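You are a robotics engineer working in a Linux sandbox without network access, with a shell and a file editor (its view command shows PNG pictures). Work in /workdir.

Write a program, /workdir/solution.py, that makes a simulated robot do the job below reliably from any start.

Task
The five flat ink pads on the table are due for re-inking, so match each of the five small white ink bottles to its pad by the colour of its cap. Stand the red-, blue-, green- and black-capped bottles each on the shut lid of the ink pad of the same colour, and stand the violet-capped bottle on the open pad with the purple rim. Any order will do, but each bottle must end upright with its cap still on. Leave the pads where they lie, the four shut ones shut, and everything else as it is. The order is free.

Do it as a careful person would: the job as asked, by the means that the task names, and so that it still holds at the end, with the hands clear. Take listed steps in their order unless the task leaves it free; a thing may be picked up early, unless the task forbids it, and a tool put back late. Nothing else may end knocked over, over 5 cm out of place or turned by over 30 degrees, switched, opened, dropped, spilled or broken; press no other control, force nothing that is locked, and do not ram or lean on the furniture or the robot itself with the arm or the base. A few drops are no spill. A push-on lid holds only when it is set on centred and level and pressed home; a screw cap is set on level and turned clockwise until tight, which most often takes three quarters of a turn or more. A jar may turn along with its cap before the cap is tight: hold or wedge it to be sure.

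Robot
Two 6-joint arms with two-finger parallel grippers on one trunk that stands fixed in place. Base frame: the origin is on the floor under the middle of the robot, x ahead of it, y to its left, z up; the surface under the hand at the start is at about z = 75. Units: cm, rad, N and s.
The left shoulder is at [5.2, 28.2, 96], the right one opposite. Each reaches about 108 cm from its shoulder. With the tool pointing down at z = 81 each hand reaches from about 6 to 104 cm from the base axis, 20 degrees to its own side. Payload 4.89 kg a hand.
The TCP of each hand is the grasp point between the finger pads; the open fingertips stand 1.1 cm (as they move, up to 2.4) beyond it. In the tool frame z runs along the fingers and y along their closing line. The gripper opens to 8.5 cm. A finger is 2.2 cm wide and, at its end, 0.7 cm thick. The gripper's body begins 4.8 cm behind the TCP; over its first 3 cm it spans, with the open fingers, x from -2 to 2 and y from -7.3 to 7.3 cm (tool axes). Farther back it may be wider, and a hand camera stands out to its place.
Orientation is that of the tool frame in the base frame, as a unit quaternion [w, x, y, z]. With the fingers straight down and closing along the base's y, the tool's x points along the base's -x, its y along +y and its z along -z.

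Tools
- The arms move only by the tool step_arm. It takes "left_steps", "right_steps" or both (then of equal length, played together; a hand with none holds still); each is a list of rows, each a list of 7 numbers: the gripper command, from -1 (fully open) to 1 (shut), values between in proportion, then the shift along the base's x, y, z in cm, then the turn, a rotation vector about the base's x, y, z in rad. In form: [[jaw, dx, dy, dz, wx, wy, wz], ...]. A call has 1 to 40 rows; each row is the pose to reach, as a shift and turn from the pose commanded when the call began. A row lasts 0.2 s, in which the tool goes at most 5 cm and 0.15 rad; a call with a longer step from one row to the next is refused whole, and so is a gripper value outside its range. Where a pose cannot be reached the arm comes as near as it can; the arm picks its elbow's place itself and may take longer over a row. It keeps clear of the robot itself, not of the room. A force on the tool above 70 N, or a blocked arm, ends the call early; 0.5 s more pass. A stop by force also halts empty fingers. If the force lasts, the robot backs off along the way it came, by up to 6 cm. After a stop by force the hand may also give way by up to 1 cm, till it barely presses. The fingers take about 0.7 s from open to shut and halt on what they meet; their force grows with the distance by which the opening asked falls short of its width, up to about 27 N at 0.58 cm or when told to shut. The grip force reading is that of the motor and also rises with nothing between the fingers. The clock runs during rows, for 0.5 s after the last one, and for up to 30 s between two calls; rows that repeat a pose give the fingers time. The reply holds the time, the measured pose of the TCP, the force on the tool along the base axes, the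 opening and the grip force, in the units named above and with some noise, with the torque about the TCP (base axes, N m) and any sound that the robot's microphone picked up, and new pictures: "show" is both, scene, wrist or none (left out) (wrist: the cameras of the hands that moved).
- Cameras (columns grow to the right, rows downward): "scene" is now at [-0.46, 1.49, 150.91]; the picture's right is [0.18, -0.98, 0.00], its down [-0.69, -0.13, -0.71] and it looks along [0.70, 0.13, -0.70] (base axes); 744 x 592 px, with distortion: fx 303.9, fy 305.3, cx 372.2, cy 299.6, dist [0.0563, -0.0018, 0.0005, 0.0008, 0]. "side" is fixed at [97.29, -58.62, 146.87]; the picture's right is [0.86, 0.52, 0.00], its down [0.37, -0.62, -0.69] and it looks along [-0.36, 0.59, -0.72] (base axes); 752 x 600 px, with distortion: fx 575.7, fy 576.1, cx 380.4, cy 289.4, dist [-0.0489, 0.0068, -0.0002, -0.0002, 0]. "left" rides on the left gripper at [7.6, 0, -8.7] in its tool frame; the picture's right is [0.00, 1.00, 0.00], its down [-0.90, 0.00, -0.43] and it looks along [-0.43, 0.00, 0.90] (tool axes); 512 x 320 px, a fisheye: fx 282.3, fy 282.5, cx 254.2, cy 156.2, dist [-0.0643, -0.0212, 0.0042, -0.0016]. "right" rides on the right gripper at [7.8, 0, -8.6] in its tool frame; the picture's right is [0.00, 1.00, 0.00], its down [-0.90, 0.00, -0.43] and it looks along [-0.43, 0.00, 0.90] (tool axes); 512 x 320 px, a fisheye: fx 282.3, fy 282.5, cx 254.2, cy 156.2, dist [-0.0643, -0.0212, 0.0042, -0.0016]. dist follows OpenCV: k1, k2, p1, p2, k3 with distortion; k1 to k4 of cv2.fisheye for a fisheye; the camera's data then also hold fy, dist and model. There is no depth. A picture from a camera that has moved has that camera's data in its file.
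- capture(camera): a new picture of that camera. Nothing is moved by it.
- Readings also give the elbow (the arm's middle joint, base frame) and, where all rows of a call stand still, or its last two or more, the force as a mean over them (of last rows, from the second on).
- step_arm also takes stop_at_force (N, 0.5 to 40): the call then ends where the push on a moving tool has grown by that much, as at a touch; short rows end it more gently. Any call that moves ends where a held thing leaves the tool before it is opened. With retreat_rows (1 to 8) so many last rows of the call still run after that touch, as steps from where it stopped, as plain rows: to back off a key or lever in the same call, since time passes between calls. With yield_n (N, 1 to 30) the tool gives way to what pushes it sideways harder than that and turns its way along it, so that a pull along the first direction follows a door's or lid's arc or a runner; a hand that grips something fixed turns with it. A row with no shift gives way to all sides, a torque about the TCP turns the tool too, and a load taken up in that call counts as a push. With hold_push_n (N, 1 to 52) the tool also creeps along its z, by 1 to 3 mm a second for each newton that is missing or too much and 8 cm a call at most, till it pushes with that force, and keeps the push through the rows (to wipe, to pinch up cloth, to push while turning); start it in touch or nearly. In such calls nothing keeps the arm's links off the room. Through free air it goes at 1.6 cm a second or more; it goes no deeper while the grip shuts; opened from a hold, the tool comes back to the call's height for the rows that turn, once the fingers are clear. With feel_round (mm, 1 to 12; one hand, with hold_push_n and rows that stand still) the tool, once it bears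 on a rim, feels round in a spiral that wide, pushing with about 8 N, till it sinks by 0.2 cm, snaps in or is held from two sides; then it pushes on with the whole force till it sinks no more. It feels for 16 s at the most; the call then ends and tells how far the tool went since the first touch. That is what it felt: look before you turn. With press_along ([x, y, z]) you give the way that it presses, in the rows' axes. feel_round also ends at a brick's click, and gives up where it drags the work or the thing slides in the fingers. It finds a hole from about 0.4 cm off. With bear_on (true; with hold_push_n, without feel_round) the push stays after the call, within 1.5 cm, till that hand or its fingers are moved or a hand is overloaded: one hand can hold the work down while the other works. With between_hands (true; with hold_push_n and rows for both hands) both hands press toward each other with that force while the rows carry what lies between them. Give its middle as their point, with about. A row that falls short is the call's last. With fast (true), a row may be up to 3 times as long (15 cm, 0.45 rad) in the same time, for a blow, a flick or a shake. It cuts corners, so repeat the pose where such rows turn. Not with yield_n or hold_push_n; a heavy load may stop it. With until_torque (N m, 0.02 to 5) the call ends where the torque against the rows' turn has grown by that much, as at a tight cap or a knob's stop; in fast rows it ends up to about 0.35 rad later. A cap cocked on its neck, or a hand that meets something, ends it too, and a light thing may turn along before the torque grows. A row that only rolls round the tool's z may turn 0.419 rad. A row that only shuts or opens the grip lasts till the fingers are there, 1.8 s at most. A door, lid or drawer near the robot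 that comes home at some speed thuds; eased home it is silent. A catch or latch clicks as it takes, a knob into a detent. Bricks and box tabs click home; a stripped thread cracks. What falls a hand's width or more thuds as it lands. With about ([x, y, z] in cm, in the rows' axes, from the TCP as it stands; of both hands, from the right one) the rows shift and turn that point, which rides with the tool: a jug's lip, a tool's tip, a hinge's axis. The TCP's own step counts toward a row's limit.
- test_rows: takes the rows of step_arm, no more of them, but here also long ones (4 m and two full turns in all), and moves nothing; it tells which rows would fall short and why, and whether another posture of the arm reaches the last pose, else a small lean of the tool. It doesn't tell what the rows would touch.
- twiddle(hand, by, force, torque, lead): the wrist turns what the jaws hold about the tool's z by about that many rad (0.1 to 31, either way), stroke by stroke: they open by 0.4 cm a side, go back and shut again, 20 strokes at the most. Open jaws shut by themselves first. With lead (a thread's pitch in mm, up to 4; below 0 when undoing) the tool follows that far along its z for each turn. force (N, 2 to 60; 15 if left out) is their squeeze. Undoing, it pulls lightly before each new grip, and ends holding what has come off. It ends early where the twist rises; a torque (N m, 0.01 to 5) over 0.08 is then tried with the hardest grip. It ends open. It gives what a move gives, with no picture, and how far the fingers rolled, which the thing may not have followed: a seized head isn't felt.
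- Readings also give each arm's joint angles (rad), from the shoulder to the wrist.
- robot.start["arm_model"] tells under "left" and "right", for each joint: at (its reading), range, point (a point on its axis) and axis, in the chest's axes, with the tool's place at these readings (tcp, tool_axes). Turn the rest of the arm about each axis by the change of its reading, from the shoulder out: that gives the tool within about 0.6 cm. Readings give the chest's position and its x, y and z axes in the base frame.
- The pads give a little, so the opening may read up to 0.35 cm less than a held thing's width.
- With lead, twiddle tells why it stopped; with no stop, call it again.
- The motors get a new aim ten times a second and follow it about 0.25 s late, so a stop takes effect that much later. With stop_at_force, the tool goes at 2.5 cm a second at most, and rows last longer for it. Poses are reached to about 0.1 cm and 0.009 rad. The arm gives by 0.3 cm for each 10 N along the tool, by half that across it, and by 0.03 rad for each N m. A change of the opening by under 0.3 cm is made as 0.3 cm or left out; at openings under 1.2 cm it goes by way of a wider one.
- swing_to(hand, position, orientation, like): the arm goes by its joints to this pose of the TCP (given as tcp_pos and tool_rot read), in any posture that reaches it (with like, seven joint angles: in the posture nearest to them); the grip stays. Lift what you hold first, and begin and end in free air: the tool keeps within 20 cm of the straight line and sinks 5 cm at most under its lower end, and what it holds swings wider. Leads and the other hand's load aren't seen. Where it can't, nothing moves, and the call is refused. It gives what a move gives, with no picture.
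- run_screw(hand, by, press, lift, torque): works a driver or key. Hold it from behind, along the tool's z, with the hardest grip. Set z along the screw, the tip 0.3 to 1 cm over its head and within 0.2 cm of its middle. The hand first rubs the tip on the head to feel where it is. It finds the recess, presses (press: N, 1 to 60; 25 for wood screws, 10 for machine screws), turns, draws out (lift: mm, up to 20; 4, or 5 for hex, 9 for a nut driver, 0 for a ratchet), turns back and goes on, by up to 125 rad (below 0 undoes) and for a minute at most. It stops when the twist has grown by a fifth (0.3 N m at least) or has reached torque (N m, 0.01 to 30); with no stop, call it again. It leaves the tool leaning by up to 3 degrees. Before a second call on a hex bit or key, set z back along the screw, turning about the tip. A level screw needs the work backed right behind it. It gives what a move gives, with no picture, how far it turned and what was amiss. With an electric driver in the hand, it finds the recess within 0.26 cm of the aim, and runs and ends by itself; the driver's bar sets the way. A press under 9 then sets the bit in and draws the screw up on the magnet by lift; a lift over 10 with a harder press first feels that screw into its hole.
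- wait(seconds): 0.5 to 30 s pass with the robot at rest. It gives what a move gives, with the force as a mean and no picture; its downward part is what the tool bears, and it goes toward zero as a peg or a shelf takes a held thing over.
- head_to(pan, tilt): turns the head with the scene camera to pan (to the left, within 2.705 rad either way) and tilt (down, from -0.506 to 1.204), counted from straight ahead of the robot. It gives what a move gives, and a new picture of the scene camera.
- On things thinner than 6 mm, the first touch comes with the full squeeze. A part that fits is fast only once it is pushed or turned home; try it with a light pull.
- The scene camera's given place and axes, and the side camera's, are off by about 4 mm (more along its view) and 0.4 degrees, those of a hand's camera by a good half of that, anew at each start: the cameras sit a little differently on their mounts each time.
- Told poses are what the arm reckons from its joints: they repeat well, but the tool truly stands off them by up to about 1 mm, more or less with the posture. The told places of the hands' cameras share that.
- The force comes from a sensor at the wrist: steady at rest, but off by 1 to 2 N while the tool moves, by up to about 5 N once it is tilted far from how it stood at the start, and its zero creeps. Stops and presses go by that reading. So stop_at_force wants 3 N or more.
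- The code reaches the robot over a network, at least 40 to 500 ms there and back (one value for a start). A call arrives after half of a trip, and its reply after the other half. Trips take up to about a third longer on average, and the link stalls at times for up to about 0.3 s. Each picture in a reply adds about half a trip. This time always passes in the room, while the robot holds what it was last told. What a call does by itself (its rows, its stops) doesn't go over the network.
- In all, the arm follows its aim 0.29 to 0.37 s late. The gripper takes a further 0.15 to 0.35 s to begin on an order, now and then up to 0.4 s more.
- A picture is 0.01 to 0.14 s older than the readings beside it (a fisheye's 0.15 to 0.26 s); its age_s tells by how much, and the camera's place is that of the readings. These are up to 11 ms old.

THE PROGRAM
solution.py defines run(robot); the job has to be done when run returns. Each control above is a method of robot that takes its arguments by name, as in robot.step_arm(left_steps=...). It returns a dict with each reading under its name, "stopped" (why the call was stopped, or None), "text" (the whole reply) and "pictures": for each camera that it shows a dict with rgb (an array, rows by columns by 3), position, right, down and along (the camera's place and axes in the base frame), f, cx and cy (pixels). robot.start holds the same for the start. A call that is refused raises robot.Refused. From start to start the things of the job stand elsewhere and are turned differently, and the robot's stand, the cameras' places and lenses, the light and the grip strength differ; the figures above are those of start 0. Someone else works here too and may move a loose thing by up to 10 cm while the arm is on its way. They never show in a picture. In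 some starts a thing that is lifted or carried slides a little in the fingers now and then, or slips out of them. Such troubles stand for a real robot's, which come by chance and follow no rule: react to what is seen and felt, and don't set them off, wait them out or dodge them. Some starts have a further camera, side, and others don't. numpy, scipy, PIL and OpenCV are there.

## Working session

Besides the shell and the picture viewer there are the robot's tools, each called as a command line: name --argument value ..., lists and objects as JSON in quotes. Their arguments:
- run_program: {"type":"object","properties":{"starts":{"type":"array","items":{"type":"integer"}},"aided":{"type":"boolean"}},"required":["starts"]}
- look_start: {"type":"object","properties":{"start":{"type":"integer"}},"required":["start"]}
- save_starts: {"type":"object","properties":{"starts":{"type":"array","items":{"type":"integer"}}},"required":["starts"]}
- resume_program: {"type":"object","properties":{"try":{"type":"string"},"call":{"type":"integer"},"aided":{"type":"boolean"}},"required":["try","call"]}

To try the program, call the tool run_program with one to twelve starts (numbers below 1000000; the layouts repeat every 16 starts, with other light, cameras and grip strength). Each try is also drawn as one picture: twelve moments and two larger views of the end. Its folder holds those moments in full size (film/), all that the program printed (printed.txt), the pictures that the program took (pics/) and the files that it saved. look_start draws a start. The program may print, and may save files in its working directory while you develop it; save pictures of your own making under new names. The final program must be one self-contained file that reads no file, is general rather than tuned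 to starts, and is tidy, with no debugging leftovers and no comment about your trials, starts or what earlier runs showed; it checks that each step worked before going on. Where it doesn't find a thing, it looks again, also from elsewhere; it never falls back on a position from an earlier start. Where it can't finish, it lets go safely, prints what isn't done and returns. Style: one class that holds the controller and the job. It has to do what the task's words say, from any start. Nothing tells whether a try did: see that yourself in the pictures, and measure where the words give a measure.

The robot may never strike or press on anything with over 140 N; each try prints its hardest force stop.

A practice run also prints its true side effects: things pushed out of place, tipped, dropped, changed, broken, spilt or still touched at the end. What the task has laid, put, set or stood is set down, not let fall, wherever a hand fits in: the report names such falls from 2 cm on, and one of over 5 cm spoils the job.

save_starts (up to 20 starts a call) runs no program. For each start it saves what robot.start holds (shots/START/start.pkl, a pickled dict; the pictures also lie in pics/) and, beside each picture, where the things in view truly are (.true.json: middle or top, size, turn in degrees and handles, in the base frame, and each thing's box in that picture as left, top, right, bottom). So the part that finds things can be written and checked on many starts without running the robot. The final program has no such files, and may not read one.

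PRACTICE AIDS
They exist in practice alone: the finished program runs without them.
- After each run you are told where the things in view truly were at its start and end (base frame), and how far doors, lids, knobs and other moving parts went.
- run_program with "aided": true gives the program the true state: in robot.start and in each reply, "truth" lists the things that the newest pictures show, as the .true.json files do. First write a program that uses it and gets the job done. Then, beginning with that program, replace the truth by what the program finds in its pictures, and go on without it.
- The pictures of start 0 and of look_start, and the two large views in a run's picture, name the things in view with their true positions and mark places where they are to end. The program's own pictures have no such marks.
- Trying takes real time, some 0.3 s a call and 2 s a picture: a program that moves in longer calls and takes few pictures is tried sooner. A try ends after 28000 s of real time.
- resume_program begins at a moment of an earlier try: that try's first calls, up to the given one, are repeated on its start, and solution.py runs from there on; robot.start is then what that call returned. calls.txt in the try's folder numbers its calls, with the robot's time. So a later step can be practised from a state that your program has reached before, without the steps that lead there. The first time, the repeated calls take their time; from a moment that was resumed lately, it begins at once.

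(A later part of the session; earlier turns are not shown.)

View /workdir/v/a.png

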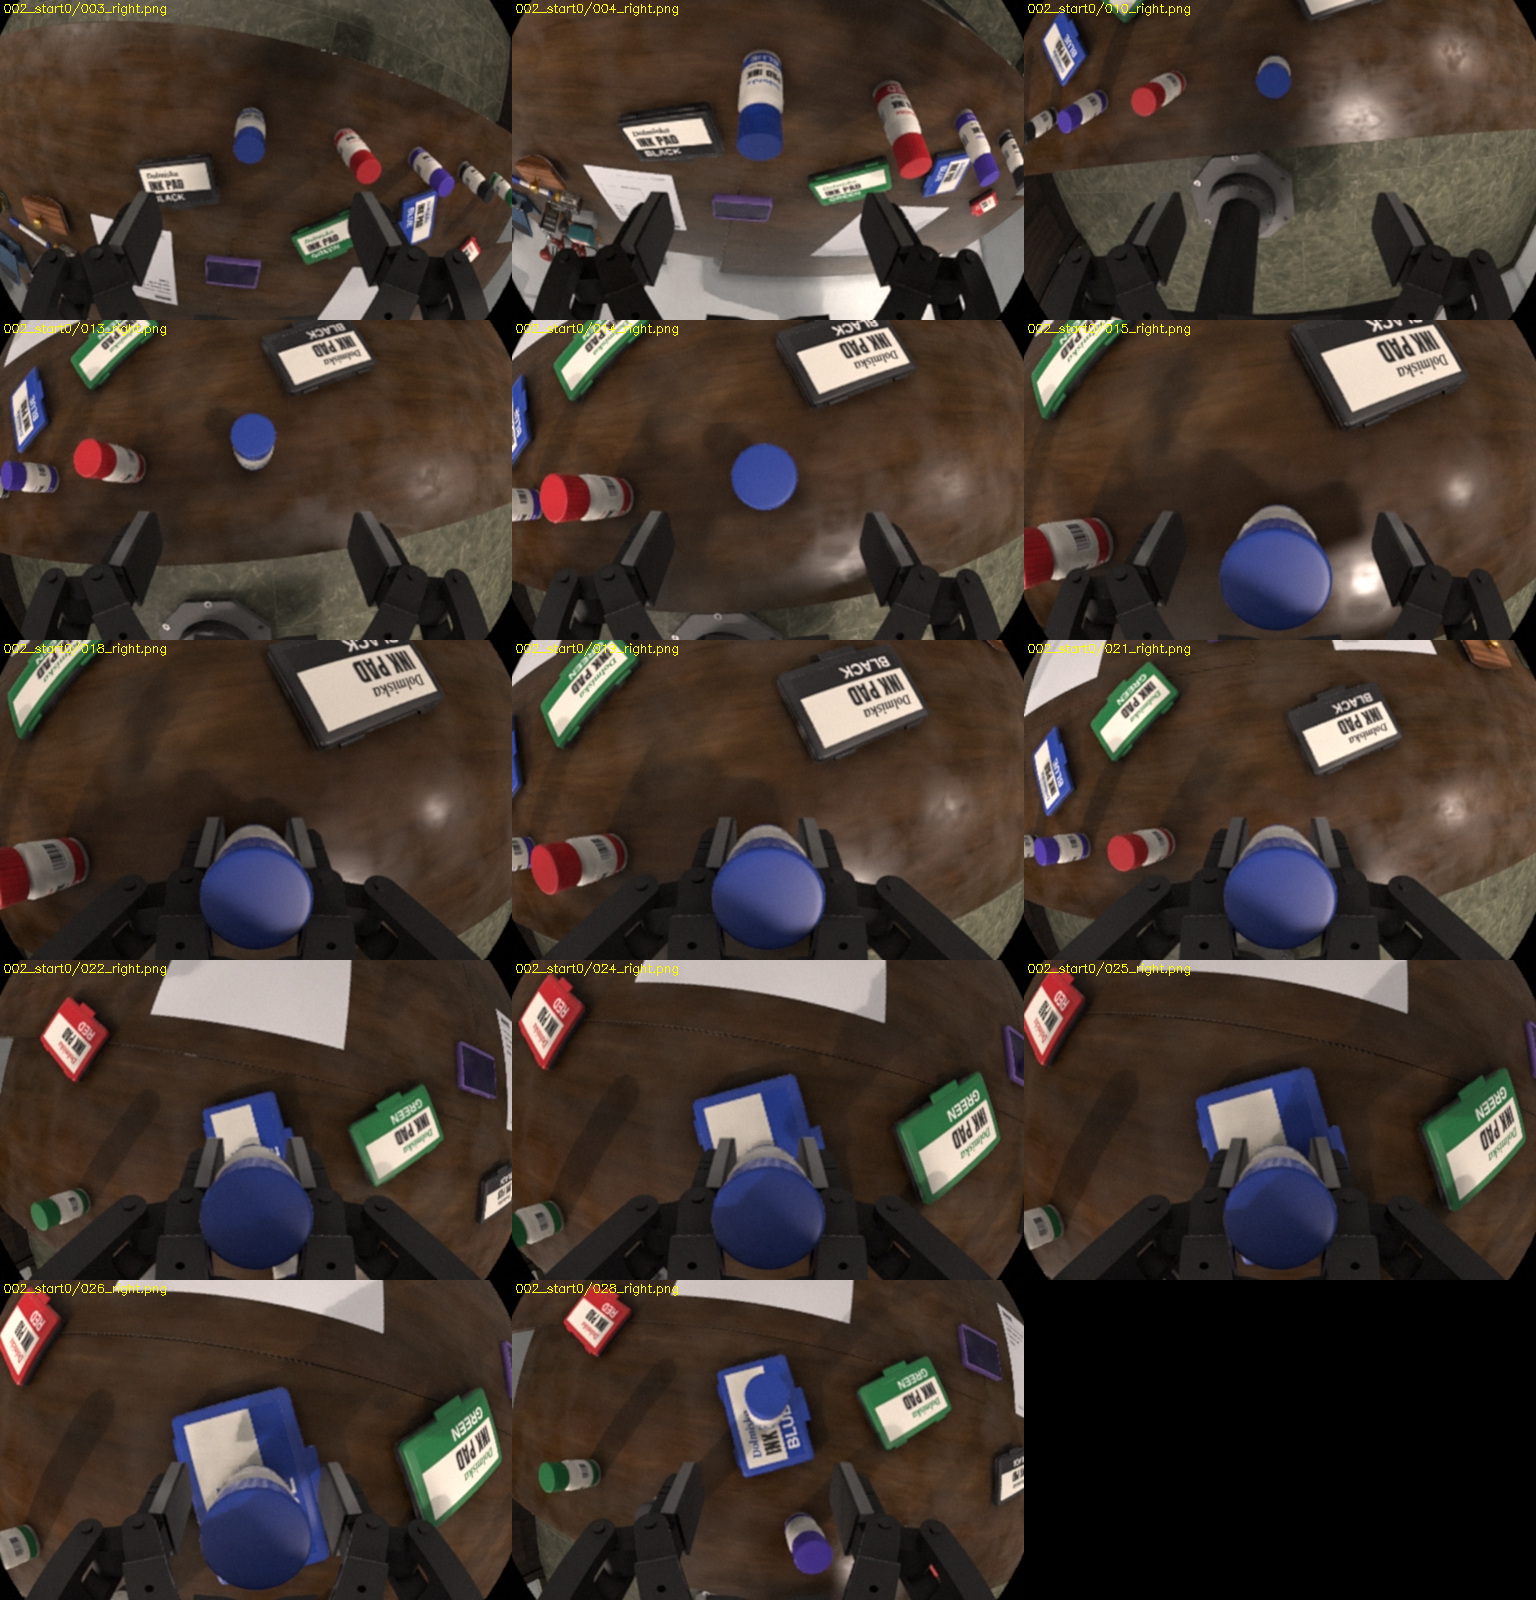

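View /workdir/v/b.png

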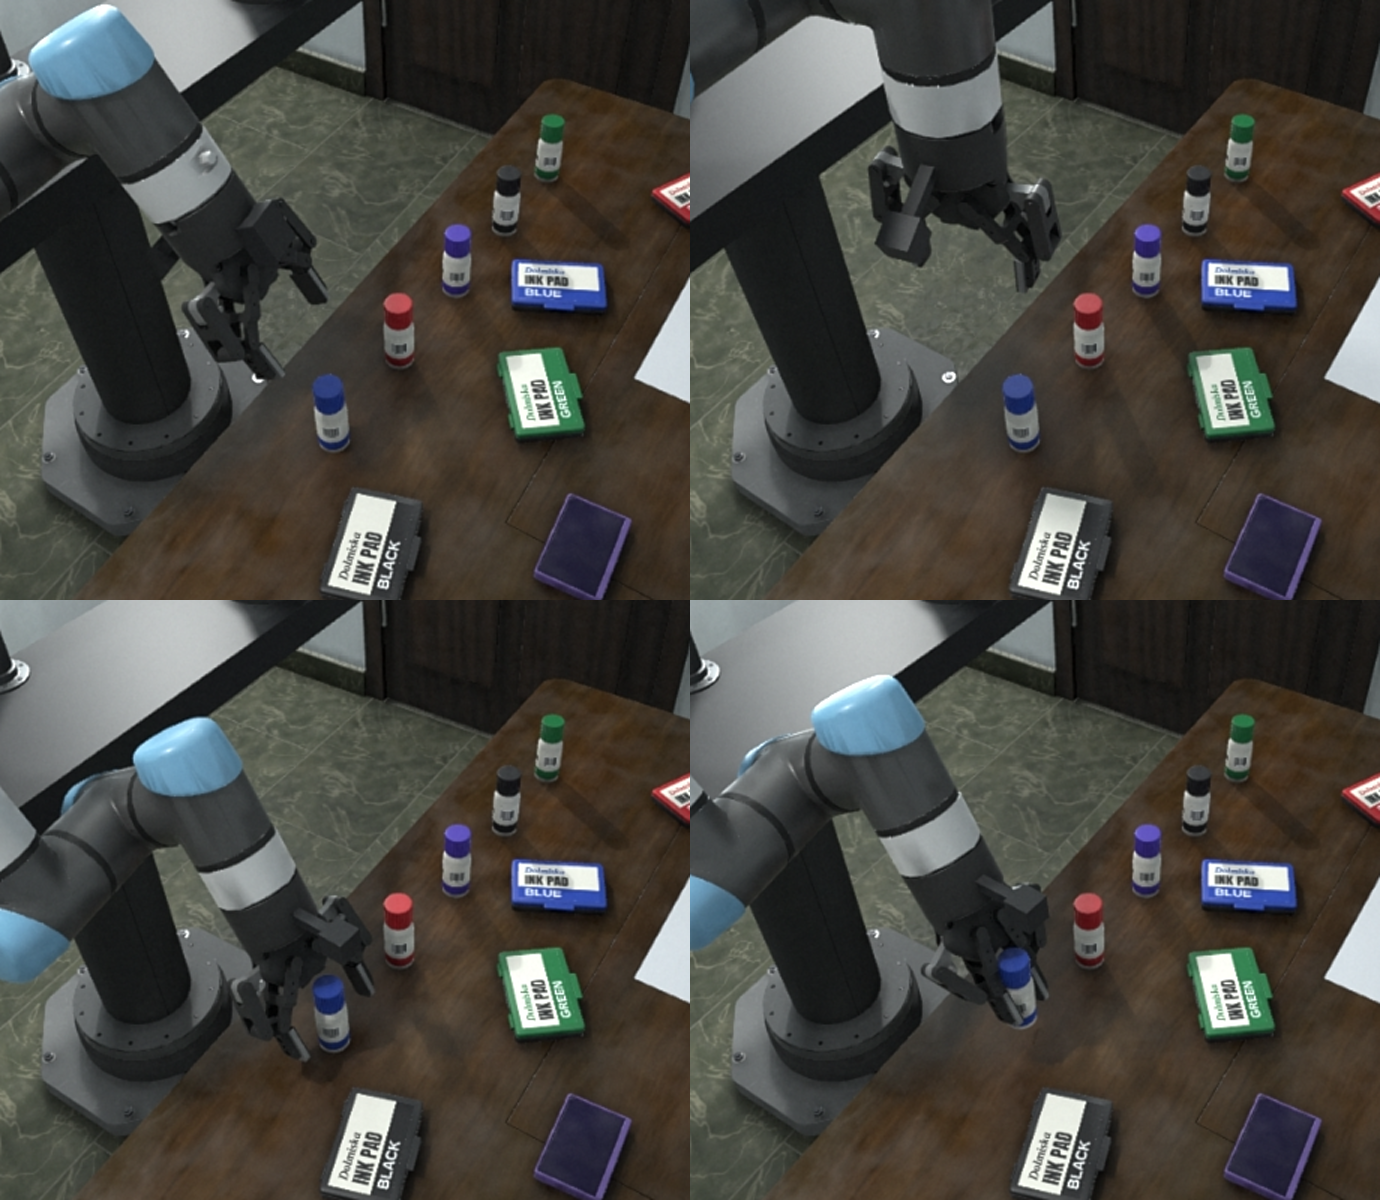

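```bash
cd /workdir; cat > aided.py <<'E'
import numpy as np, pickle
from scipy.spatial.transform import Rotation as Rot
def orient(yaw, lean):
    d=np.array([np.cos(yaw),np.sin(yaw),0.]); up=np.array([0,0,1.])
    z=np.sin(lean)*d-np.cos(lean)*up; x=np.cos(lean)*d+np.sin(lean)*up
    return np.column_stack([x,np.cross(z,x),z])
BASE={'left':np.array([6,42.]),'right':np.array([6,-42.])}
class C:
    def __init__(s,robot):
        s.r=robot; s.last=robot.start; s.log=[]
        s.pose={h:np.array([*s.last[h+'_tcp_pos'],np.pi,0]) for h in BASE}
        s.jaw={'left':-1,'right':-1}
        T=s.last['truth']
        B=sorted([t for t in T if t['name']=='roll-on pad ink'],key=lambda t:t['centre'][1])
        P=sorted([t for t in T if t['name']=='hinged ink pad'],key=lambda t:t['centre'][1])
        s.B=dict(zip(['blue','red','violet','black','green'],B)); s.P=dict(zip(['black','green','blue','red'],P))
        s.P['violet']=[t for t in T if t['name']=='stamp pad'][0]
        s.held=None
    def track(s,r,h,tag):
        from scipy.optimize import linear_sum_assignment as lsa
        for D,names in((s.B,['roll-on pad ink']),(s.P,['hinged ink pad','stamp pad'])):
            L=[t for t in r['truth'] if t['name'] in names]; K=list(D)
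            if not L: continue
            def dist(k,t):
                d=np.linalg.norm(np.subtract(D[k]['centre'],t['centre']))
                if D is s.B and k==s.held: d=min(d,np.linalg.norm(s.pose[h][:3]-t['centre']))
                return np.sqrt(d)+(100 if D[k]['name']!=t['name'] else 0)
            i,j=lsa(np.array([[dist(k,t) for t in L] for k in K]))
            for a,b in zip(i,j):
                k=K[a];t=L[b]
                if not(D is s.B and k==s.held) and np.linalg.norm(np.subtract(D[k]['centre'],t['centre']))>0.5: print('  !!MOVED',k,t['name'],D[k]['centre'],'->',t['centre'],t['tilt'],'at',tag,r.get('time_s'),np.round(s.pose[h],1))
                D[k]=t
                if D is s.B and k==s.held: print('   held',tag,r.get('time_s'),np.round(np.subtract(t['centre'],r[h+'_tcp_pos']),2),'tilt',t['tilt'],'w',r[h+'_grip_width'],'z',r[h+'_tcp_pos'][2])
        for c,p in r.get('pictures',{}).items():
            import cv2
            q={k:v for k,v in p.items() if k!='rgb'}; q['png']=cv2.imencode('.png',p['rgb'])[1]
            s.log.append(dict(cam=c,pic=q,tag=tag,held=s.held,B=dict(s.B),P=dict(s.P),truth=r['truth'],jaw=s.jaw.get(c),tcp=r.get(c+'_tcp_pos'),rot=r.get(c+'_tool_rot'),width=r.get(c+'_grip_width')))
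    def move(s,h,pose,tag,jaw=None,speed=3,**k):
        if jaw is not None: s.jaw[h]=jaw
        a=s.pose[h]; b=np.array(pose,float); d=b-a
        n=int(max(np.linalg.norm(d[:3])/speed,np.hypot(d[3],d[4])/0.12))+1
        R0=orient(*a[3:])
        rows=[[s.jaw[h],*(d[:3]*t),*Rot.from_matrix(orient(*(a+d*t)[3:])@R0.T).as_rotvec()] for t in np.arange(1,n+1)/n]
        rows=[[float(v) for v in r] for r in rows+rows[-1:]]
        r=s.last=s.r.step_arm(**{h+'_steps':rows},**k)
        s.pose[h]=b
        if r['stopped']:
            t=np.clip((np.array(r[h+'_tcp_pos'])-a[:3])@d[:3]/max(d[:3]@d[:3],1e-9),0,1); s.pose[h]=a+d*t
            print('  stopped',tag,r['stopped'],np.round(s.pose[h],2))
        e=np.linalg.norm(np.array(r[h+'_tcp_pos'])-s.pose[h][:3])
        if e>0.3: print('  SHORT',tag,e,r['text'].split('head pan')[1])
        extra=r['text'].split('head pan')[1].split('\n')[1:]
        extra=[x for x in extra if not x.startswith('stopped')]
        if extra: print('  text',tag,extra)
        s.track(r,h,tag)
        return r
    def yaw(s,h,p):
        b=np.arctan2(p[1]-BASE[h][1],p[0]-BASE[h][0])
        return b+0.2 if h=='right' else 2*np.pi+b-0.2
    def go(s,h,pose,tag,**k):
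        while True:
            r=s.move(h,pose,tag,**k)
            if not r['stopped']: return r
    def park(s,h): s.go(h,[38,55 if h=='left' else -55,108,0.3 if h=='right' else 2*np.pi-0.3,0],'park')
def run(robot):
    c=C(robot); L=0.5
    try:
        c.go('right',[72,-22,112,c.yaw('right',[72,-22]),0.4],'survey',show='wrist')
        c.go('left',[72,22,112,c.yaw('left',[72,22]),0.4],'survey',show='wrist')
        cur=None
        for k,h in [('blue','right'),('violet','right'),('black','right'),('red','left'),('green','left')]:
            print('==',k,h)
            if h!=cur: c.park('left' if h=='right' else 'right'); cur=h
            for att in range(3):
                if c.B[k]['tilt']>10: print('LYING',c.B[k]); break
                for back in (16,7):
                    b=np.array(c.B[k]['centre'])+[0,0,0.1]; y=c.yaw(h,b); z=orient(y,L)[:,2]
                    c.go(h,[*(b-back*z),y,L],f'pre{back}',jaw=-1,show='wrist')
                if np.linalg.norm(np.array(c.B[k]['centre'])-b)>0.5:
                    c.go(h,[*(b-16*z),y,L],'back'); continue
                c.move(h,[*b,y,L],'down',stop_at_force=5,show='wrist')
                c.held=k
                r=c.move(h,[*b,y,L],'grip',jaw=1)
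                def lost(r): return r[h+'_grip_width']<2.3
                for dz in (4,13):
                    r=c.move(h,[*(b+[0,0,dz]),y,L],f'lift{dz}',show='wrist')
                    if lost(r) or r['stopped']: break
                if not (lost(r) or r['stopped']):
                    p=np.array(c.P[k]['centre']); y=c.yaw(h,p); d=np.array([np.cos(y),np.sin(y),0])
                    r=c.move(h,[*(p-4*d)[:2],92,y,L],'carry',show='wrist')
                if not (lost(r) or r['stopped']):
                    p=np.array(c.P[k]['centre'])
                    r=c.move(h,[*p[:2],92,y,L],'over')
                    r=c.move(h,[*p[:2],83,y,L],'low',show='wrist')
                if lost(r) or r['stopped']:
                    print('LOST',r['text'].split('head pan')[1]); robot.wait(seconds=2)
                    q=c.pose[h].copy(); q[2]=100
                    c.go(h,q,'lostup',jaw=-1,show='both'); c.held=None
                    print(c.B[k]); continue
                r=c.move(h,[*p[:2],79.5,y,L],'set',speed=0.25,stop_at_force=3)
                c.move(h,c.pose[h],'open',jaw=-0.5)
                c.held=None
                z=orient(y,L)[:,2]
                c.go(h,[*(c.pose[h][:3]-14*z),y,L],'retreat',show='wrist')
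                break
        c.go('left',[72,22,112,c.yaw('left',[72,22]),0.4],'final',show='wrist',jaw=-1)
        c.go('right',[72,-22,112,c.yaw('right',[72,-22]),0.4],'final',show='wrist',jaw=-1)
        for k in c.B: print('END',k,np.round(np.subtract(c.B[k]['centre'],c.P[k]['centre']),1),c.B[k]['tilt'])
    finally:
        pickle.dump(c.log,open('log.pkl','wb'))
E
cp aided.py solution.py
```

```text
(no output)
```

run_program --starts '[0,1,2,3]' --aided true

```text
start 0: the program ran to its end; ended at 159 s after 66 calls; force stops 0; side effects: none; picture: runs/003_start0/film.png
truly, at the start (base frame, cm): roll-on pad ink middle [65.0, -10.0, 79.2], turned -90.0 degrees; hinged ink pad middle [83.7, 31.6, 75.6], turned 63.0 degrees; roll-on pad ink middle [65.0, -22.0, 79.2], turned -90.0 degrees; hinged ink pad middle [75.1, 7.6, 75.6], turned 27.0 degrees; roll-on pad ink middle [65.0, 26.0, 79.2], turned -90.0 degrees; hinged ink pad middle [79.9, -7.0, 75.6], turned 128.0 degrees; roll-on pad ink middle [65.0, 14.0, 79.2], turned -90.0 degrees; hinged ink pad middle [74.8, -29.9, 75.6], turned 108.0 degrees; roll-on pad ink middle [65.0, 2.0, 79.2], turned -90.0 degrees; stamp pad middle [90.6, -20.2, 75.7], turned -86.0 degrees; ink bottle cap middle [65.0, 26.0, 82.5], turned -90.0 degrees; ink bottle cap middle [65.0, 14.0, 82.5], turned -90.0 degrees; ink bottle cap middle [65.0, -22.0, 82.5], turned -90.0 degrees; ink bottle cap middle [65.0, -10.0, 82.5], turned -90.0 degrees; ink bottle cap middle [65.0, 2.0, 82.5], turned -90.0 degrees; red ink pad lid middle [83.8, 31.6, 76.4], turned to -0.0 degrees (shut 0.0, open 125.0)
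truly, at the end (base frame, cm): roll-on pad ink middle [83.7, 31.7, 80.9], turned -56.0 degrees; hinged ink pad middle [83.7, 31.6, 75.6], turned 63.0 degrees; roll-on pad ink middle [75.2, 7.4, 80.9], turned -78.0 degrees; hinged ink pad middle [75.1, 7.6, 75.6], turned 27.0 degrees; roll-on pad ink middle [79.8, -6.8, 80.9], turned -102.0 degrees; hinged ink pad middle [79.9, -7.0, 75.6], turned 128.0 degrees; roll-on pad ink middle [74.9, -30.0, 80.9], turned -126.0 degrees; hinged ink pad middle [74.8, -29.9, 75.6], turned 108.0 degrees; roll-on pad ink middle [90.7, -20.3, 80.4], turned -112.0 degrees; stamp pad middle [90.6, -20.2, 75.7], turned -86.0 degrees; ink bottle cap middle [74.9, -30.0, 84.1], turned -126.0 degrees; ink bottle cap middle [75.2, 7.4, 84.1], turned -78.0 degrees; ink bottle cap middle [83.7, 31.7, 84.1], turned -56.0 degrees; ink bottle cap middle [79.8, -6.8, 84.1], turned -102.0 degrees; ink bottle cap middle [90.7, -20.3, 83.7], turned -112.0 degrees; black ink pad lid middle [74.9, -29.9, 76.4], turned to -0.0 degrees (shut 0.0, open 125.0)
truly, parts that move: red ink pad lid turns from 0 (shut) to 125 (open) degrees: -0 at the start, -0 to -0 on the way, -0 at the end; black ink pad lid turns from 0 (shut) to 125 (open) degrees: -0 at the start, -0 to -0 on the way, -0 at the end; green ink pad lid turns from 0 (shut) to 125 (open) degrees: -0 at the start, -0 to -0 on the way, -0 at the end; blue ink pad lid turns from 0 (shut) to 125 (open) degrees: -0 at the start, -0 to -0 on the way, -0 at the end
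e commanded pose now lies on the row's line, as far along as the tool got [ 90.6  -20.2   80.54   0.45   0.5 ]
   held set 62.5 [ 0.05 -0.11 -0.14] tilt 0 w 2.99 z 80.54
   held open 64.2 [ 0.05 -0.11 -0.14] tilt 0 w 6.37 z 80.54
== black right
   held grip 77.3 [ 0.14 -0.1  -0.15] tilt 0 w 2.99 z 79.35
   held lift4 78.6 [ 0.12 -0.09 -0.07] tilt 0 w 2.99 z 83.27
   held lift13 80.3 [ 0.2   0.01 -0.14] tilt 0 w 2.99 z 92.24
   held carry 84.5 [ 0.01 -0.12 -0.11] tilt 1 w 2.97 z 92.01
   held over 85.9 [ 0.11 -0.09 -0.16] tilt 1 w 2.97 z 91.96
   held low 87.6 [ 0.09 -0.12 -0.09] tilt 1 w 2.97 z 82.99
  stopped set stopped in row 11 (right hand): the force on the tool changed by as much as was asked; the commanded pose now lies on the row's line, as far along as the tool got [ 74.8  -29.9   80.97   0.37   0.5 ]
   held set 90.4 [ 0.05 -0.08 -0.07] tilt 1 w 2.97 z 80.97
   held open 92.1 [ 0.05 -0.09 -0.08] tilt 0 w 6.44 z 80.98
== red left
   held grip 110.2 [-0.06  0.03 -0.14] tilt 0 w 2.99 z 79.34
   held lift4 111.5 [-0.02  0.03 -0.13] tilt 0 w 2.99 z 83.33
   held lift13 113.2 [-0.06  0.02 -0.13] tilt 0 w 2.99 z 92.33
   held carry 117.3 [-0.04  0.09 -0.09] tilt 0 w 2.99 z 91.99
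   held over 118.7 [-0.03  0.02 -0.09] tilt 0 w 2.99 z 91.99
   held low 120.3 [-0.05 -0.01 -0.13] tilt 0 w 2.99 z 83.03
  stopped set stopped in row 11 (left hand): the force on the tool changed by as much as was asked; the commanded pose now lies on the row's line, as far along as the tool got [83.7  31.6  80.95  5.95  0.5 ]
   held set 123.2 [-0.04 -0.01 -0.05] tilt 0 w 2.99 z 80.95
   held open 124.7 [-0.04  0.09 -0.05] tilt 0 w 6.44 z 80.95
== green left
   held grip 136.3 [-0.05 -0.01 -0.08] tilt 0 w 2.99 z 79.28
   held lift4 137.6 [-0.05 -0.02 -0.08] tilt 0 w 2.99 z 83.28
   held lift13 139.3 [-0.02 -0.01 -0.11] tilt 0 w 2.99 z 92.31
   held carry 142.4 [-0.08  0.1  -0.1 ] tilt 3 w 2.97 z 92.0
   held over 143.7 [-0.13  0.14 -0.1 ] tilt 3 w 2.97 z 92.0
   held low 145.4 [-0.04  0.12 -0.1 ] tilt 3 w 2.97 z 83.0
  stopped set stopped in row 11 (left hand): the force on the tool changed by as much as was asked; the commanded pose now lies on the row's line, as far along as the tool got [79.9  -7.   81.02  5.5   0.5 ]
   held set 148.3 [-0.11  0.14 -0.12] tilt 3 w 2.97 z 81.02
   held open 150.0 [-0.2   0.24 -0.12] tilt 0 w 6.39 z 81.02
END blue [ 0.1 -0.2  5.3] 0
END red [0.  0.1 5.3] 0
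END violet [ 0.1 -0.1  4.7] 0
END black [ 0.1 -0.1  5.3] 0
END green [-0.1  0.2  5.3] 0

start 1: the program ran to its end; ended at 197 s after 75 calls; force stops 0; side effects: none; picture: runs/003_start1/film.png
truly, at the start (base frame, cm): roll-on pad ink middle [65.0, -15.0, 79.2], turned -90.0 degrees; hinged ink pad middle [78.2, 23.0, 75.6], turned -66.0 degrees; roll-on pad ink middle [65.0, -27.0, 79.2], turned -90.0 degrees; hinged ink pad middle [80.4, 4.2, 75.6], turned 159.0 degrees; roll-on pad ink middle [65.0, 21.0, 79.2], turned -90.0 degrees; hinged ink pad middle [74.6, -16.5, 75.6], turned -15.0 degrees; roll-on pad ink middle [65.0, 9.0, 79.2], turned -90.0 degrees; hinged ink pad middle [67.5, -37.4, 75.6], turned -62.0 degrees; roll-on pad ink middle [65.0, -3.0, 79.2], turned -90.0 degrees; stamp pad middle [92.3, -21.6, 75.7], turned -66.0 degrees; ink bottle cap middle [65.0, 21.0, 82.5], turned -90.0 degrees; ink bottle cap middle [65.0, -27.0, 82.5], turned -90.0 degrees; ink bottle cap middle [65.0, -15.0, 82.5], turned -90.0 degrees; ink bottle cap middle [65.0, 9.0, 82.5], turned -90.0 degrees; black ink pad lid middle [67.4, -37.4, 76.4], turned to -0.0 degrees (shut 0.0, open 125.0); red ink pad lid middle [78.1, 23.0, 76.4], turned to -0.0 degrees (shut 0.0, open 125.0)
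truly, at the end (base frame, cm): roll-on pad ink middle [77.7, 23.2, 80.9], turned -53.0 degrees; hinged ink pad middle [78.2, 23.0, 75.6], turned -66.0 degrees; roll-on pad ink middle [80.2, 4.1, 80.9], turned -77.0 degrees; hinged ink pad middle [80.4, 4.2, 75.6], turned 159.0 degrees; roll-on pad ink middle [74.6, -16.7, 80.9], turned -103.0 degrees; hinged ink pad middle [74.6, -16.5, 75.6], turned -15.0 degrees; roll-on pad ink middle [67.3, -37.4, 80.9], turned -131.0 degrees; hinged ink pad middle [67.5, -37.4, 75.6], turned -62.0 degrees; roll-on pad ink middle [92.3, -21.6, 80.4], turned -104.0 degrees; stamp pad middle [92.3, -21.6, 75.7], turned -66.0 degrees; ink bottle cap middle [74.6, -16.7, 84.1], turned -103.0 degrees; ink bottle cap middle [77.7, 23.2, 84.1], turned -53.0 degrees; ink bottle cap middle [67.3, -37.4, 84.1], turned -131.0 degrees; ink bottle cap middle [80.2, 4.1, 84.1], turned -77.0 degrees; ink bottle cap middle [92.3, -21.6, 83.7], turned -104.0 degrees; green ink pad lid middle [74.6, -16.6, 76.4], turned to -0.0 degrees (shut 0.0, open 125.0)
truly, parts that move: black ink pad lid turns from 0 (shut) to 125 (open) degrees: -0 at the start, -0 to -0 on the way, -0 at the end; red ink pad lid turns from 0 (shut) to 125 (open) degrees: -0 at the start, -0.1 to -0 on the way, -0 at the end; green ink pad lid turns from 0 (shut) to 125 (open) degrees: -0 at the start, -0 to -0 on the way, -0 at the end; blue ink pad lid turns from 0 (shut) to 125 (open) degrees: -0 at the start, -0 to -0 on the way, -0 at the end
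6 , tilt: [-0.061, 0.703]
   held grip 150.2 [ 0.03 -0.03 -1.99] tilt 0 w 2.96 z 81.19
  SHORT lift4 1.9206509313251083 , tilt: [-0.061, 0.703]
   held lift4 151.7 [ 0.05  0.   -2.72] tilt 1 w 2.92 z 85.22
  SHORT lift13 1.9404123273160248 , tilt: [-0.061, 0.703]
   held lift13 153.8 [ 0.04  0.   -2.64] tilt 1 w 2.92 z 94.24
  stopped carry stopped in row 13 (left hand): the held thing left the tool; the commanded pose is now the measured one [ 72.13 -13.35  92.     5.38   0.5 ]
  SHORT carry 1.9126349830348583 , tilt: [-0.061, 0.703]
heard: thud
stopped in row 13 (left hand): the held thing left the tool; the commanded pose is now the measured one
  text carry ['heard: thud']
   held carry 157.2 [ -0.94   4.69 -14.71] tilt 0 w 0.0 z 93.91
LOST , tilt: [-0.061, 0.703]
heard: thud
stopped in row 13 (left hand): the held thing left the tool; the commanded pose is now the measured one
  SHORT lostup 1.96289547199657 , tilt: [-0.061, 0.703]
   held lostup 161.8 [ -0.93   4.68 -22.76] tilt 0 w 8.51 z 101.96
{'name': 'roll-on pad ink', 'centre': [71.1, -8.7, 79.2], 'size': [3.0, 2.9, 8.4], 'yaw': -100.0, 'tilt': 0, 'foot_top_z': [75.0, 83.4]}
  SHORT pre16 1.9401664492915014 , tilt: [-0.061, 0.703]
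  SHORT pre7 1.892086080378388 , tilt: [-0.061, 0.703]
  SHORT down 1.9146540157427885 , tilt: [-0.061, 0.703]
  SHORT grip 1.9344766734184276 , tilt: [-0.061, 0.703]
   held grip 172.8 [ 0.03 -0.08 -2.03] tilt 0 w 2.92 z 81.23
  SHORT lift4 1.8710959355415255 , tilt: [-0.061, 0.703]
   held lift4 174.3 [ 0.05 -0.06 -1.97] tilt 0 w 2.92 z 85.17
  SHORT lift13 1.8919302312717565 , tilt: [-0.061, 0.703]
   held lift13 176.3 [ 0.08 -0.07 -1.99] tilt 0 w 2.92 z 94.19
  SHORT carry 1.905371223446617 , tilt: [-0.061, 0.703]
   held carry 178.0 [ 0.01 -0.14 -2.  ] tilt 0 w 2.92 z 93.9
  SHORT over 1.904468429772471 , tilt: [-0.061, 0.703]
   held over 179.7 [ 0.11 -0.03 -2.  ] tilt 0 w 2.92 z 93.9
  SHORT low 1.8722713478553301 , tilt: [-0.061, 0.703]
   held low 181.6 [ 0.09 -0.08 -1.97] tilt 0 w 2.92 z 84.87
  stopped set stopped in row 11 (left hand): the force on the tool changed by as much as was asked; the commanded pose now lies on the row's line, as far along as the tool got [ 74.6  -16.5   82.86   5.38   0.5 ]
   held set 184.8 [ 0.1  -0.11 -1.96] tilt 0 w 2.92 z 82.86
   held open 186.7 [ 0.1  -0.11 -1.96] tilt 0 w 6.4 z 82.86
END blue [-0.2 -0.1  5.3] 0
END red [-0.5  0.2  5.3] 0
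END violet [0.  0.  4.7] 0
END black [-0.2  0.   5.3] 0
END green [ 0.  -0.2  5.3] 0

start 2: the program ran to its end; ended at 182 s after 63 calls; force stops 0; side effects: none; picture: runs/003_start2/film.png
truly, at the start (base frame, cm): roll-on pad ink middle [60.0, -10.0, 79.2], turned -90.0 degrees; hinged ink pad middle [76.9, 22.8, 75.6], turned -114.0 degrees; roll-on pad ink middle [60.0, -22.0, 79.2], turned -90.0 degrees; hinged ink pad middle [74.7, 11.4, 75.6], turned -2.0 degrees; roll-on pad ink middle [60.0, 26.0, 79.2], turned -90.0 degrees; hinged ink pad middle [72.1, -8.4, 75.6], turned 74.0 degrees; roll-on pad ink middle [60.0, 14.0, 79.2], turned -90.0 degrees; hinged ink pad middle [70.0, -30.7, 75.6], turned 71.0 degrees; roll-on pad ink middle [60.0, 2.0, 79.2], turned -90.0 degrees; stamp pad middle [84.3, -13.9, 75.7], turned -157.0 degrees; ink bottle cap middle [60.0, -22.0, 82.5], turned -90.0 degrees; ink bottle cap middle [60.0, 26.0, 82.5], turned -90.0 degrees; ink bottle cap middle [60.0, -10.0, 82.5], turned -90.0 degrees; black ink pad lid middle [70.1, -30.7, 76.4], turned to -0.0 degrees (shut 0.0, open 125.0); ink bottle cap middle [60.0, 14.0, 82.5], turned -90.0 degrees; red ink pad lid middle [76.8, 22.8, 76.4], turned to -0.0 degrees (shut 0.0, open 125.0)
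truly, at the end (base frame, cm): roll-on pad ink middle [76.8, 22.8, 80.9], turned -59.0 degrees; hinged ink pad middle [76.9, 22.8, 75.6], turned -114.0 degrees; roll-on pad ink middle [74.7, 11.4, 80.9], turned -73.0 degrees; hinged ink pad middle [74.7, 11.4, 75.6], turned -2.0 degrees; roll-on pad ink middle [57.2, 27.9, 76.5], turned 48.0 degrees; hinged ink pad middle [72.1, -8.4, 75.6], turned 74.0 degrees; roll-on pad ink middle [70.0, -30.7, 80.9], turned -126.0 degrees; hinged ink pad middle [70.0, -30.7, 75.6], turned 71.0 degrees; roll-on pad ink middle [84.3, -13.9, 80.4], turned -109.0 degrees; stamp pad middle [84.3, -13.9, 75.7], turned -157.0 degrees; ink bottle cap middle [76.8, 22.8, 84.1], turned -59.0 degrees; ink bottle cap middle [70.0, -30.7, 84.1], turned -126.0 degrees; ink bottle cap middle [74.7, 11.4, 84.1], turned -73.0 degrees; ink bottle cap middle [84.3, -13.9, 83.7], turned -109.0 degrees; red ink pad lid middle [76.8, 22.8, 76.4], turned to -0.0 degrees (shut 0.0, open 125.0); black ink pad lid middle [70.1, -30.7, 76.4], turned to -0.0 degrees (shut 0.0, open 125.0)
truly, parts that move: black ink pad lid turns from 0 (shut) to 125 (open) degrees: -0 at the start, -0 to -0 on the way, -0 at the end; red ink pad lid turns from 0 (shut) to 125 (open) degrees: -0 at the start, -0 to -0 on the way, -0 at the end; blue ink pad lid turns from 0 (shut) to 125 (open) degrees: -0 at the start, -0 to -0 on the way, -0 at the end; green ink pad lid turns from 0 (shut) to 125 (open) degrees: -0 at the start, -0 to -0 on the way, -0 at the end
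0.49
== black right
   held grip 92.4 [ 0.02  0.04 -0.14] tilt 0 w 2.97 z 79.34
   held lift4 94.1 [ 0.02  0.03 -0.1 ] tilt 0 w 2.97 z 83.3
   held lift13 96.3 [ 0.03  0.03 -0.17] tilt 0 w 2.97 z 92.37
   held carry 101.0 [ 0.05 -0.04 -0.11] tilt 0 w 2.97 z 92.01
   held over 102.9 [ 0.03 -0.05 -0.12] tilt 0 w 2.97 z 92.02
   held low 105.0 [ 0.04 -0.05 -0.13] tilt 0 w 2.97 z 83.03
  stopped set stopped in row 11 (right hand): the force on the tool changed by as much as was asked; the commanded pose now lies on the row's line, as far along as the tool got [ 70.   -30.7   80.98   0.37   0.5 ]
   held set 108.3 [ 0.1  -0.04 -0.08] tilt 0 w 2.97 z 80.98
   held open 110.4 [ 0.   -0.04 -0.08] tilt 0 w 6.4 z 80.98
== red left
   held grip 131.4 [ 0.03  0.05 -0.11] tilt 0 w 2.97 z 79.31
   held lift4 133.1 [ 0.02  0.04 -0.11] tilt 0 w 2.97 z 83.31
   held lift13 135.4 [-0.01  0.05 -0.09] tilt 0 w 2.97 z 92.29
   held carry 139.4 [-0.08  0.11 -0.08] tilt 0 w 2.97 z 91.98
   held over 141.3 [-0.09  0.1  -0.07] tilt 0 w 2.97 z 91.97
   held low 143.4 [-0.02  0.06 -0.09] tilt 0 w 2.97 z 82.99
  stopped set stopped in row 11 (left hand): the force on the tool changed by as much as was asked; the commanded pose now lies on the row's line, as far along as the tool got [76.9  22.8  80.97  5.82  0.5 ]
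   held set 146.7 [-0.07  0.04 -0.07] tilt 0 w 2.97 z 80.97
   held open 148.8 [-0.07  0.05 -0.07] tilt 0 w 6.4 z 80.97
== green left
   held grip 163.2 [ 0.04  0.03 -0.1 ] tilt 0 w 2.99 z 79.3
   held lift4 164.8 [ 0.03  0.   -0.13] tilt 0 w 2.99 z 83.33
   held lift13 167.1 [ 0.04 -0.03 -0.11] tilt 0 w 2.99 z 92.31
  stopped carry stopped in row 5 (left hand): the held thing left the tool; the commanded pose is now the measured one [63.7  13.72 92.18  5.65  0.5 ]
  text carry ['heard: thud']
   held carry 169.2 [ -7.02  13.51 -15.67] tilt 90 w 0.0 z 92.17
LOST , tilt: [-0.208, 0.635]
heard: thud
stopped in row 5 (left hand): the held thing left the tool; the commanded pose is now the measured one
   held lostup 174.1 [ -6.41  14.22 -23.53] tilt 90 w 8.51 z 100.03
{'name': 'roll-on pad ink', 'centre': [57.2, 27.9, 76.5], 'size': [3.0, 2.9, 8.4], 'yaw': 48.0, 'tilt': 90, 'foot_top_z': [74.5, 78.6]}
LYING {'name': 'roll-on pad ink', 'centre': [57.2, 27.9, 76.5], 'size': [3.0, 2.9, 8.4], 'yaw': 48.0, 'tilt': 90, 'foot_top_z': [74.5, 78.6]}
END blue [0.  0.  5.3] 0
END red [-0.1  0.   5.3] 0
END violet [0.  0.  4.7] 0
END black [0.  0.  5.3] 0
END green [-14.9  36.3   0.9] 90

start 3: the program ran to its end; ended at 172 s after 66 calls; force stops 0; side effects: none; picture: runs/003_start3/film.png
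truly, at the start (base frame, cm): roll-on pad ink middle [60.0, -5.0, 79.2], turned -90.0 degrees; hinged ink pad middle [74.6, 41.8, 75.6], turned 148.0 degrees; roll-on pad ink middle [60.0, -17.0, 79.2], turned -90.0 degrees; hinged ink pad middle [69.7, 13.5, 75.6], turned -147.0 degrees; roll-on pad ink middle [60.0, 31.0, 79.2], turned -90.0 degrees; hinged ink pad middle [70.6, 0.4, 75.6], turned 28.0 degrees; roll-on pad ink middle [60.0, 19.0, 79.2], turned -90.0 degrees; hinged ink pad middle [69.5, -19.0, 75.6], turned -1.0 degrees; roll-on pad ink middle [60.0, 7.0, 79.2], turned -90.0 degrees; stamp pad middle [90.6, -2.5, 75.7], turned -96.0 degrees; ink bottle cap middle [60.0, -17.0, 82.5], turned -90.0 degrees; black ink pad lid middle [69.5, -19.1, 76.4], turned to -0.0 degrees (shut 0.0, open 125.0); ink bottle cap middle [60.0, 31.0, 82.5], turned -90.0 degrees; ink bottle cap middle [60.0, 19.0, 82.5], turned -90.0 degrees; ink bottle cap middle [60.0, -5.0, 82.5], turned -90.0 degrees; ink bottle cap middle [60.0, 7.0, 82.5], turned -90.0 degrees
truly, at the end (base frame, cm): roll-on pad ink middle [74.7, 41.8, 80.9], turned -49.0 degrees; hinged ink pad middle [74.6, 41.8, 75.6], turned 148.0 degrees; roll-on pad ink middle [69.7, 13.5, 80.9], turned -74.0 degrees; hinged ink pad middle [69.7, 13.5, 75.6], turned -147.0 degrees; roll-on pad ink middle [70.6, 0.4, 80.9], turned -111.0 degrees; hinged ink pad middle [70.6, 0.4, 75.6], turned 28.0 degrees; roll-on pad ink middle [69.5, -19.0, 80.9], turned -119.0 degrees; hinged ink pad middle [69.5, -19.0, 75.6], turned -1.0 degrees; roll-on pad ink middle [90.6, -2.5, 80.4], turned -107.0 degrees; stamp pad middle [90.6, -2.5, 75.7], turned -96.0 degrees; ink bottle cap middle [69.5, -19.0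, 84.1], turned -119.0 degrees; ink bottle cap middle [69.7, 13.5, 84.1], turned -74.0 degrees; ink bottle cap middle [74.7, 41.8, 84.1], turned -49.0 degrees; ink bottle cap middle [70.6, 0.4, 84.1], turned -111.0 degrees; black ink pad lid middle [69.5, -19.1, 76.4], turned to -0.0 degrees (shut 0.0, open 125.0); blue ink pad lid middle [69.7, 13.6, 76.4], turned to -0.0 degrees (shut 0.0, open 125.0)
truly, parts that move: black ink pad lid turns from 0 (shut) to 125 (open) degrees: -0 at the start, -0 to -0 on the way, -0 at the end; blue ink pad lid turns from 0 (shut) to 125 (open) degrees: -0 at the start, -0 to -0 on the way, -0 at the end; red ink pad lid turns from 0 (shut) to 125 (open) degrees: -0 at the start, -0 to -0 on the way, -0 at the end; green ink pad lid turns from 0 (shut) to 125 (open) degrees: -0 at the start, -0 to -0 on the way, -0 at the end
hanged by as much as was asked; the commanded pose now lies on the row's line, as far along as the tool got [90.6  -2.5  80.5   0.64  0.5 ]
   held set 67.8 [ 0.    0.01 -0.1 ] tilt 0 w 3.0 z 80.5
   held open 69.9 [ 0.    0.01 -0.1 ] tilt 0 w 6.44 z 80.5
== black right
   held grip 83.7 [-0.02 -0.01 -0.1 ] tilt 0 w 2.96 z 79.3
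   held lift4 85.2 [-0.02 -0.01 -0.1 ] tilt 0 w 2.96 z 83.3
   held lift13 87.1 [-0.01  0.02 -0.04] tilt 0 w 2.96 z 92.34
   held carry 91.1 [-0.01 -0.05 -0.04] tilt 0 w 2.96 z 92.04
   held over 92.7 [-0.03 -0.04 -0.02] tilt 0 w 2.96 z 92.02
   held low 94.5 [-0.01 -0.03 -0.05] tilt 0 w 2.96 z 83.05
  stopped set stopped in row 11 (right hand): the force on the tool changed by as much as was asked; the commanded pose now lies on the row's line, as far along as the tool got [ 69.5  -19.    80.94   0.55   0.5 ]
   held set 97.7 [-0.01  0.05 -0.04] tilt 0 w 2.96 z 80.94
   held open 99.5 [-0.01 -0.05 -0.05] tilt 0 w 6.4 z 80.95
== red left
   held grip 118.9 [-0.02  0.01 -0.12] tilt 0 w 3.0 z 79.32
   held lift4 120.3 [-0.01 -0.02 -0.14] tilt 0 w 3.0 z 83.34
   held lift13 122.3 [ 0.03  0.   -0.16] tilt 0 w 3.0 z 92.36
   held carry 126.9 [-0.03 -0.05 -0.09] tilt 0 w 3.0 z 91.99
   held over 128.4 [ 0.    0.01 -0.11] tilt 0 w 3.0 z 92.01
   held low 130.3 [-0.06 -0.03 -0.13] tilt 0 w 3.0 z 83.03
  stopped set stopped in row 11 (left hand): the force on the tool changed by as much as was asked; the commanded pose now lies on the row's line, as far along as the tool got [74.6  41.8  80.97  6.08  0.5 ]
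   held set 133.4 [ 0.04  0.   -0.07] tilt 0 w 3.0 z 80.97
   held open 135.2 [ 0.04  0.   -0.07] tilt 0 w 6.44 z 80.97
== green left
   held grip 147.7 [-0.04  0.02 -0.12] tilt 0 w 3.0 z 79.32
   held lift4 149.2 [-0.01  0.02 -0.12] tilt 0 w 3.0 z 83.32
   held lift13 151.1 [ 0.    0.02 -0.12] tilt 0 w 3.0 z 92.32
   held carry 154.3 [ 0.02  0.02 -0.12] tilt 0 w 3.0 z 92.02
   held over 155.9 [-0.03  0.04 -0.11] tilt 0 w 3.0 z 92.01
   held low 157.7 [-0.06  0.03 -0.08] tilt 0 w 3.0 z 82.98
  stopped set stopped in row 11 (left hand): the force on the tool changed by as much as was asked; the commanded pose now lies on the row's line, as far along as the tool got [70.6   0.4  80.95  5.51  0.5 ]
   held set 160.8 [-0.07 -0.05 -0.05] tilt 0 w 2.96 z 80.95
   held open 162.7 [-0.07  0.05 -0.04] tilt 0 w 6.4 z 80.94
END blue [0.  0.  5.3] 0
END red [0.1 0.  5.3] 0
END violet [0.  0.  4.7] 0
END black [0.  0.  5.3] 0
END green [0.  0.  5.3] 0
```

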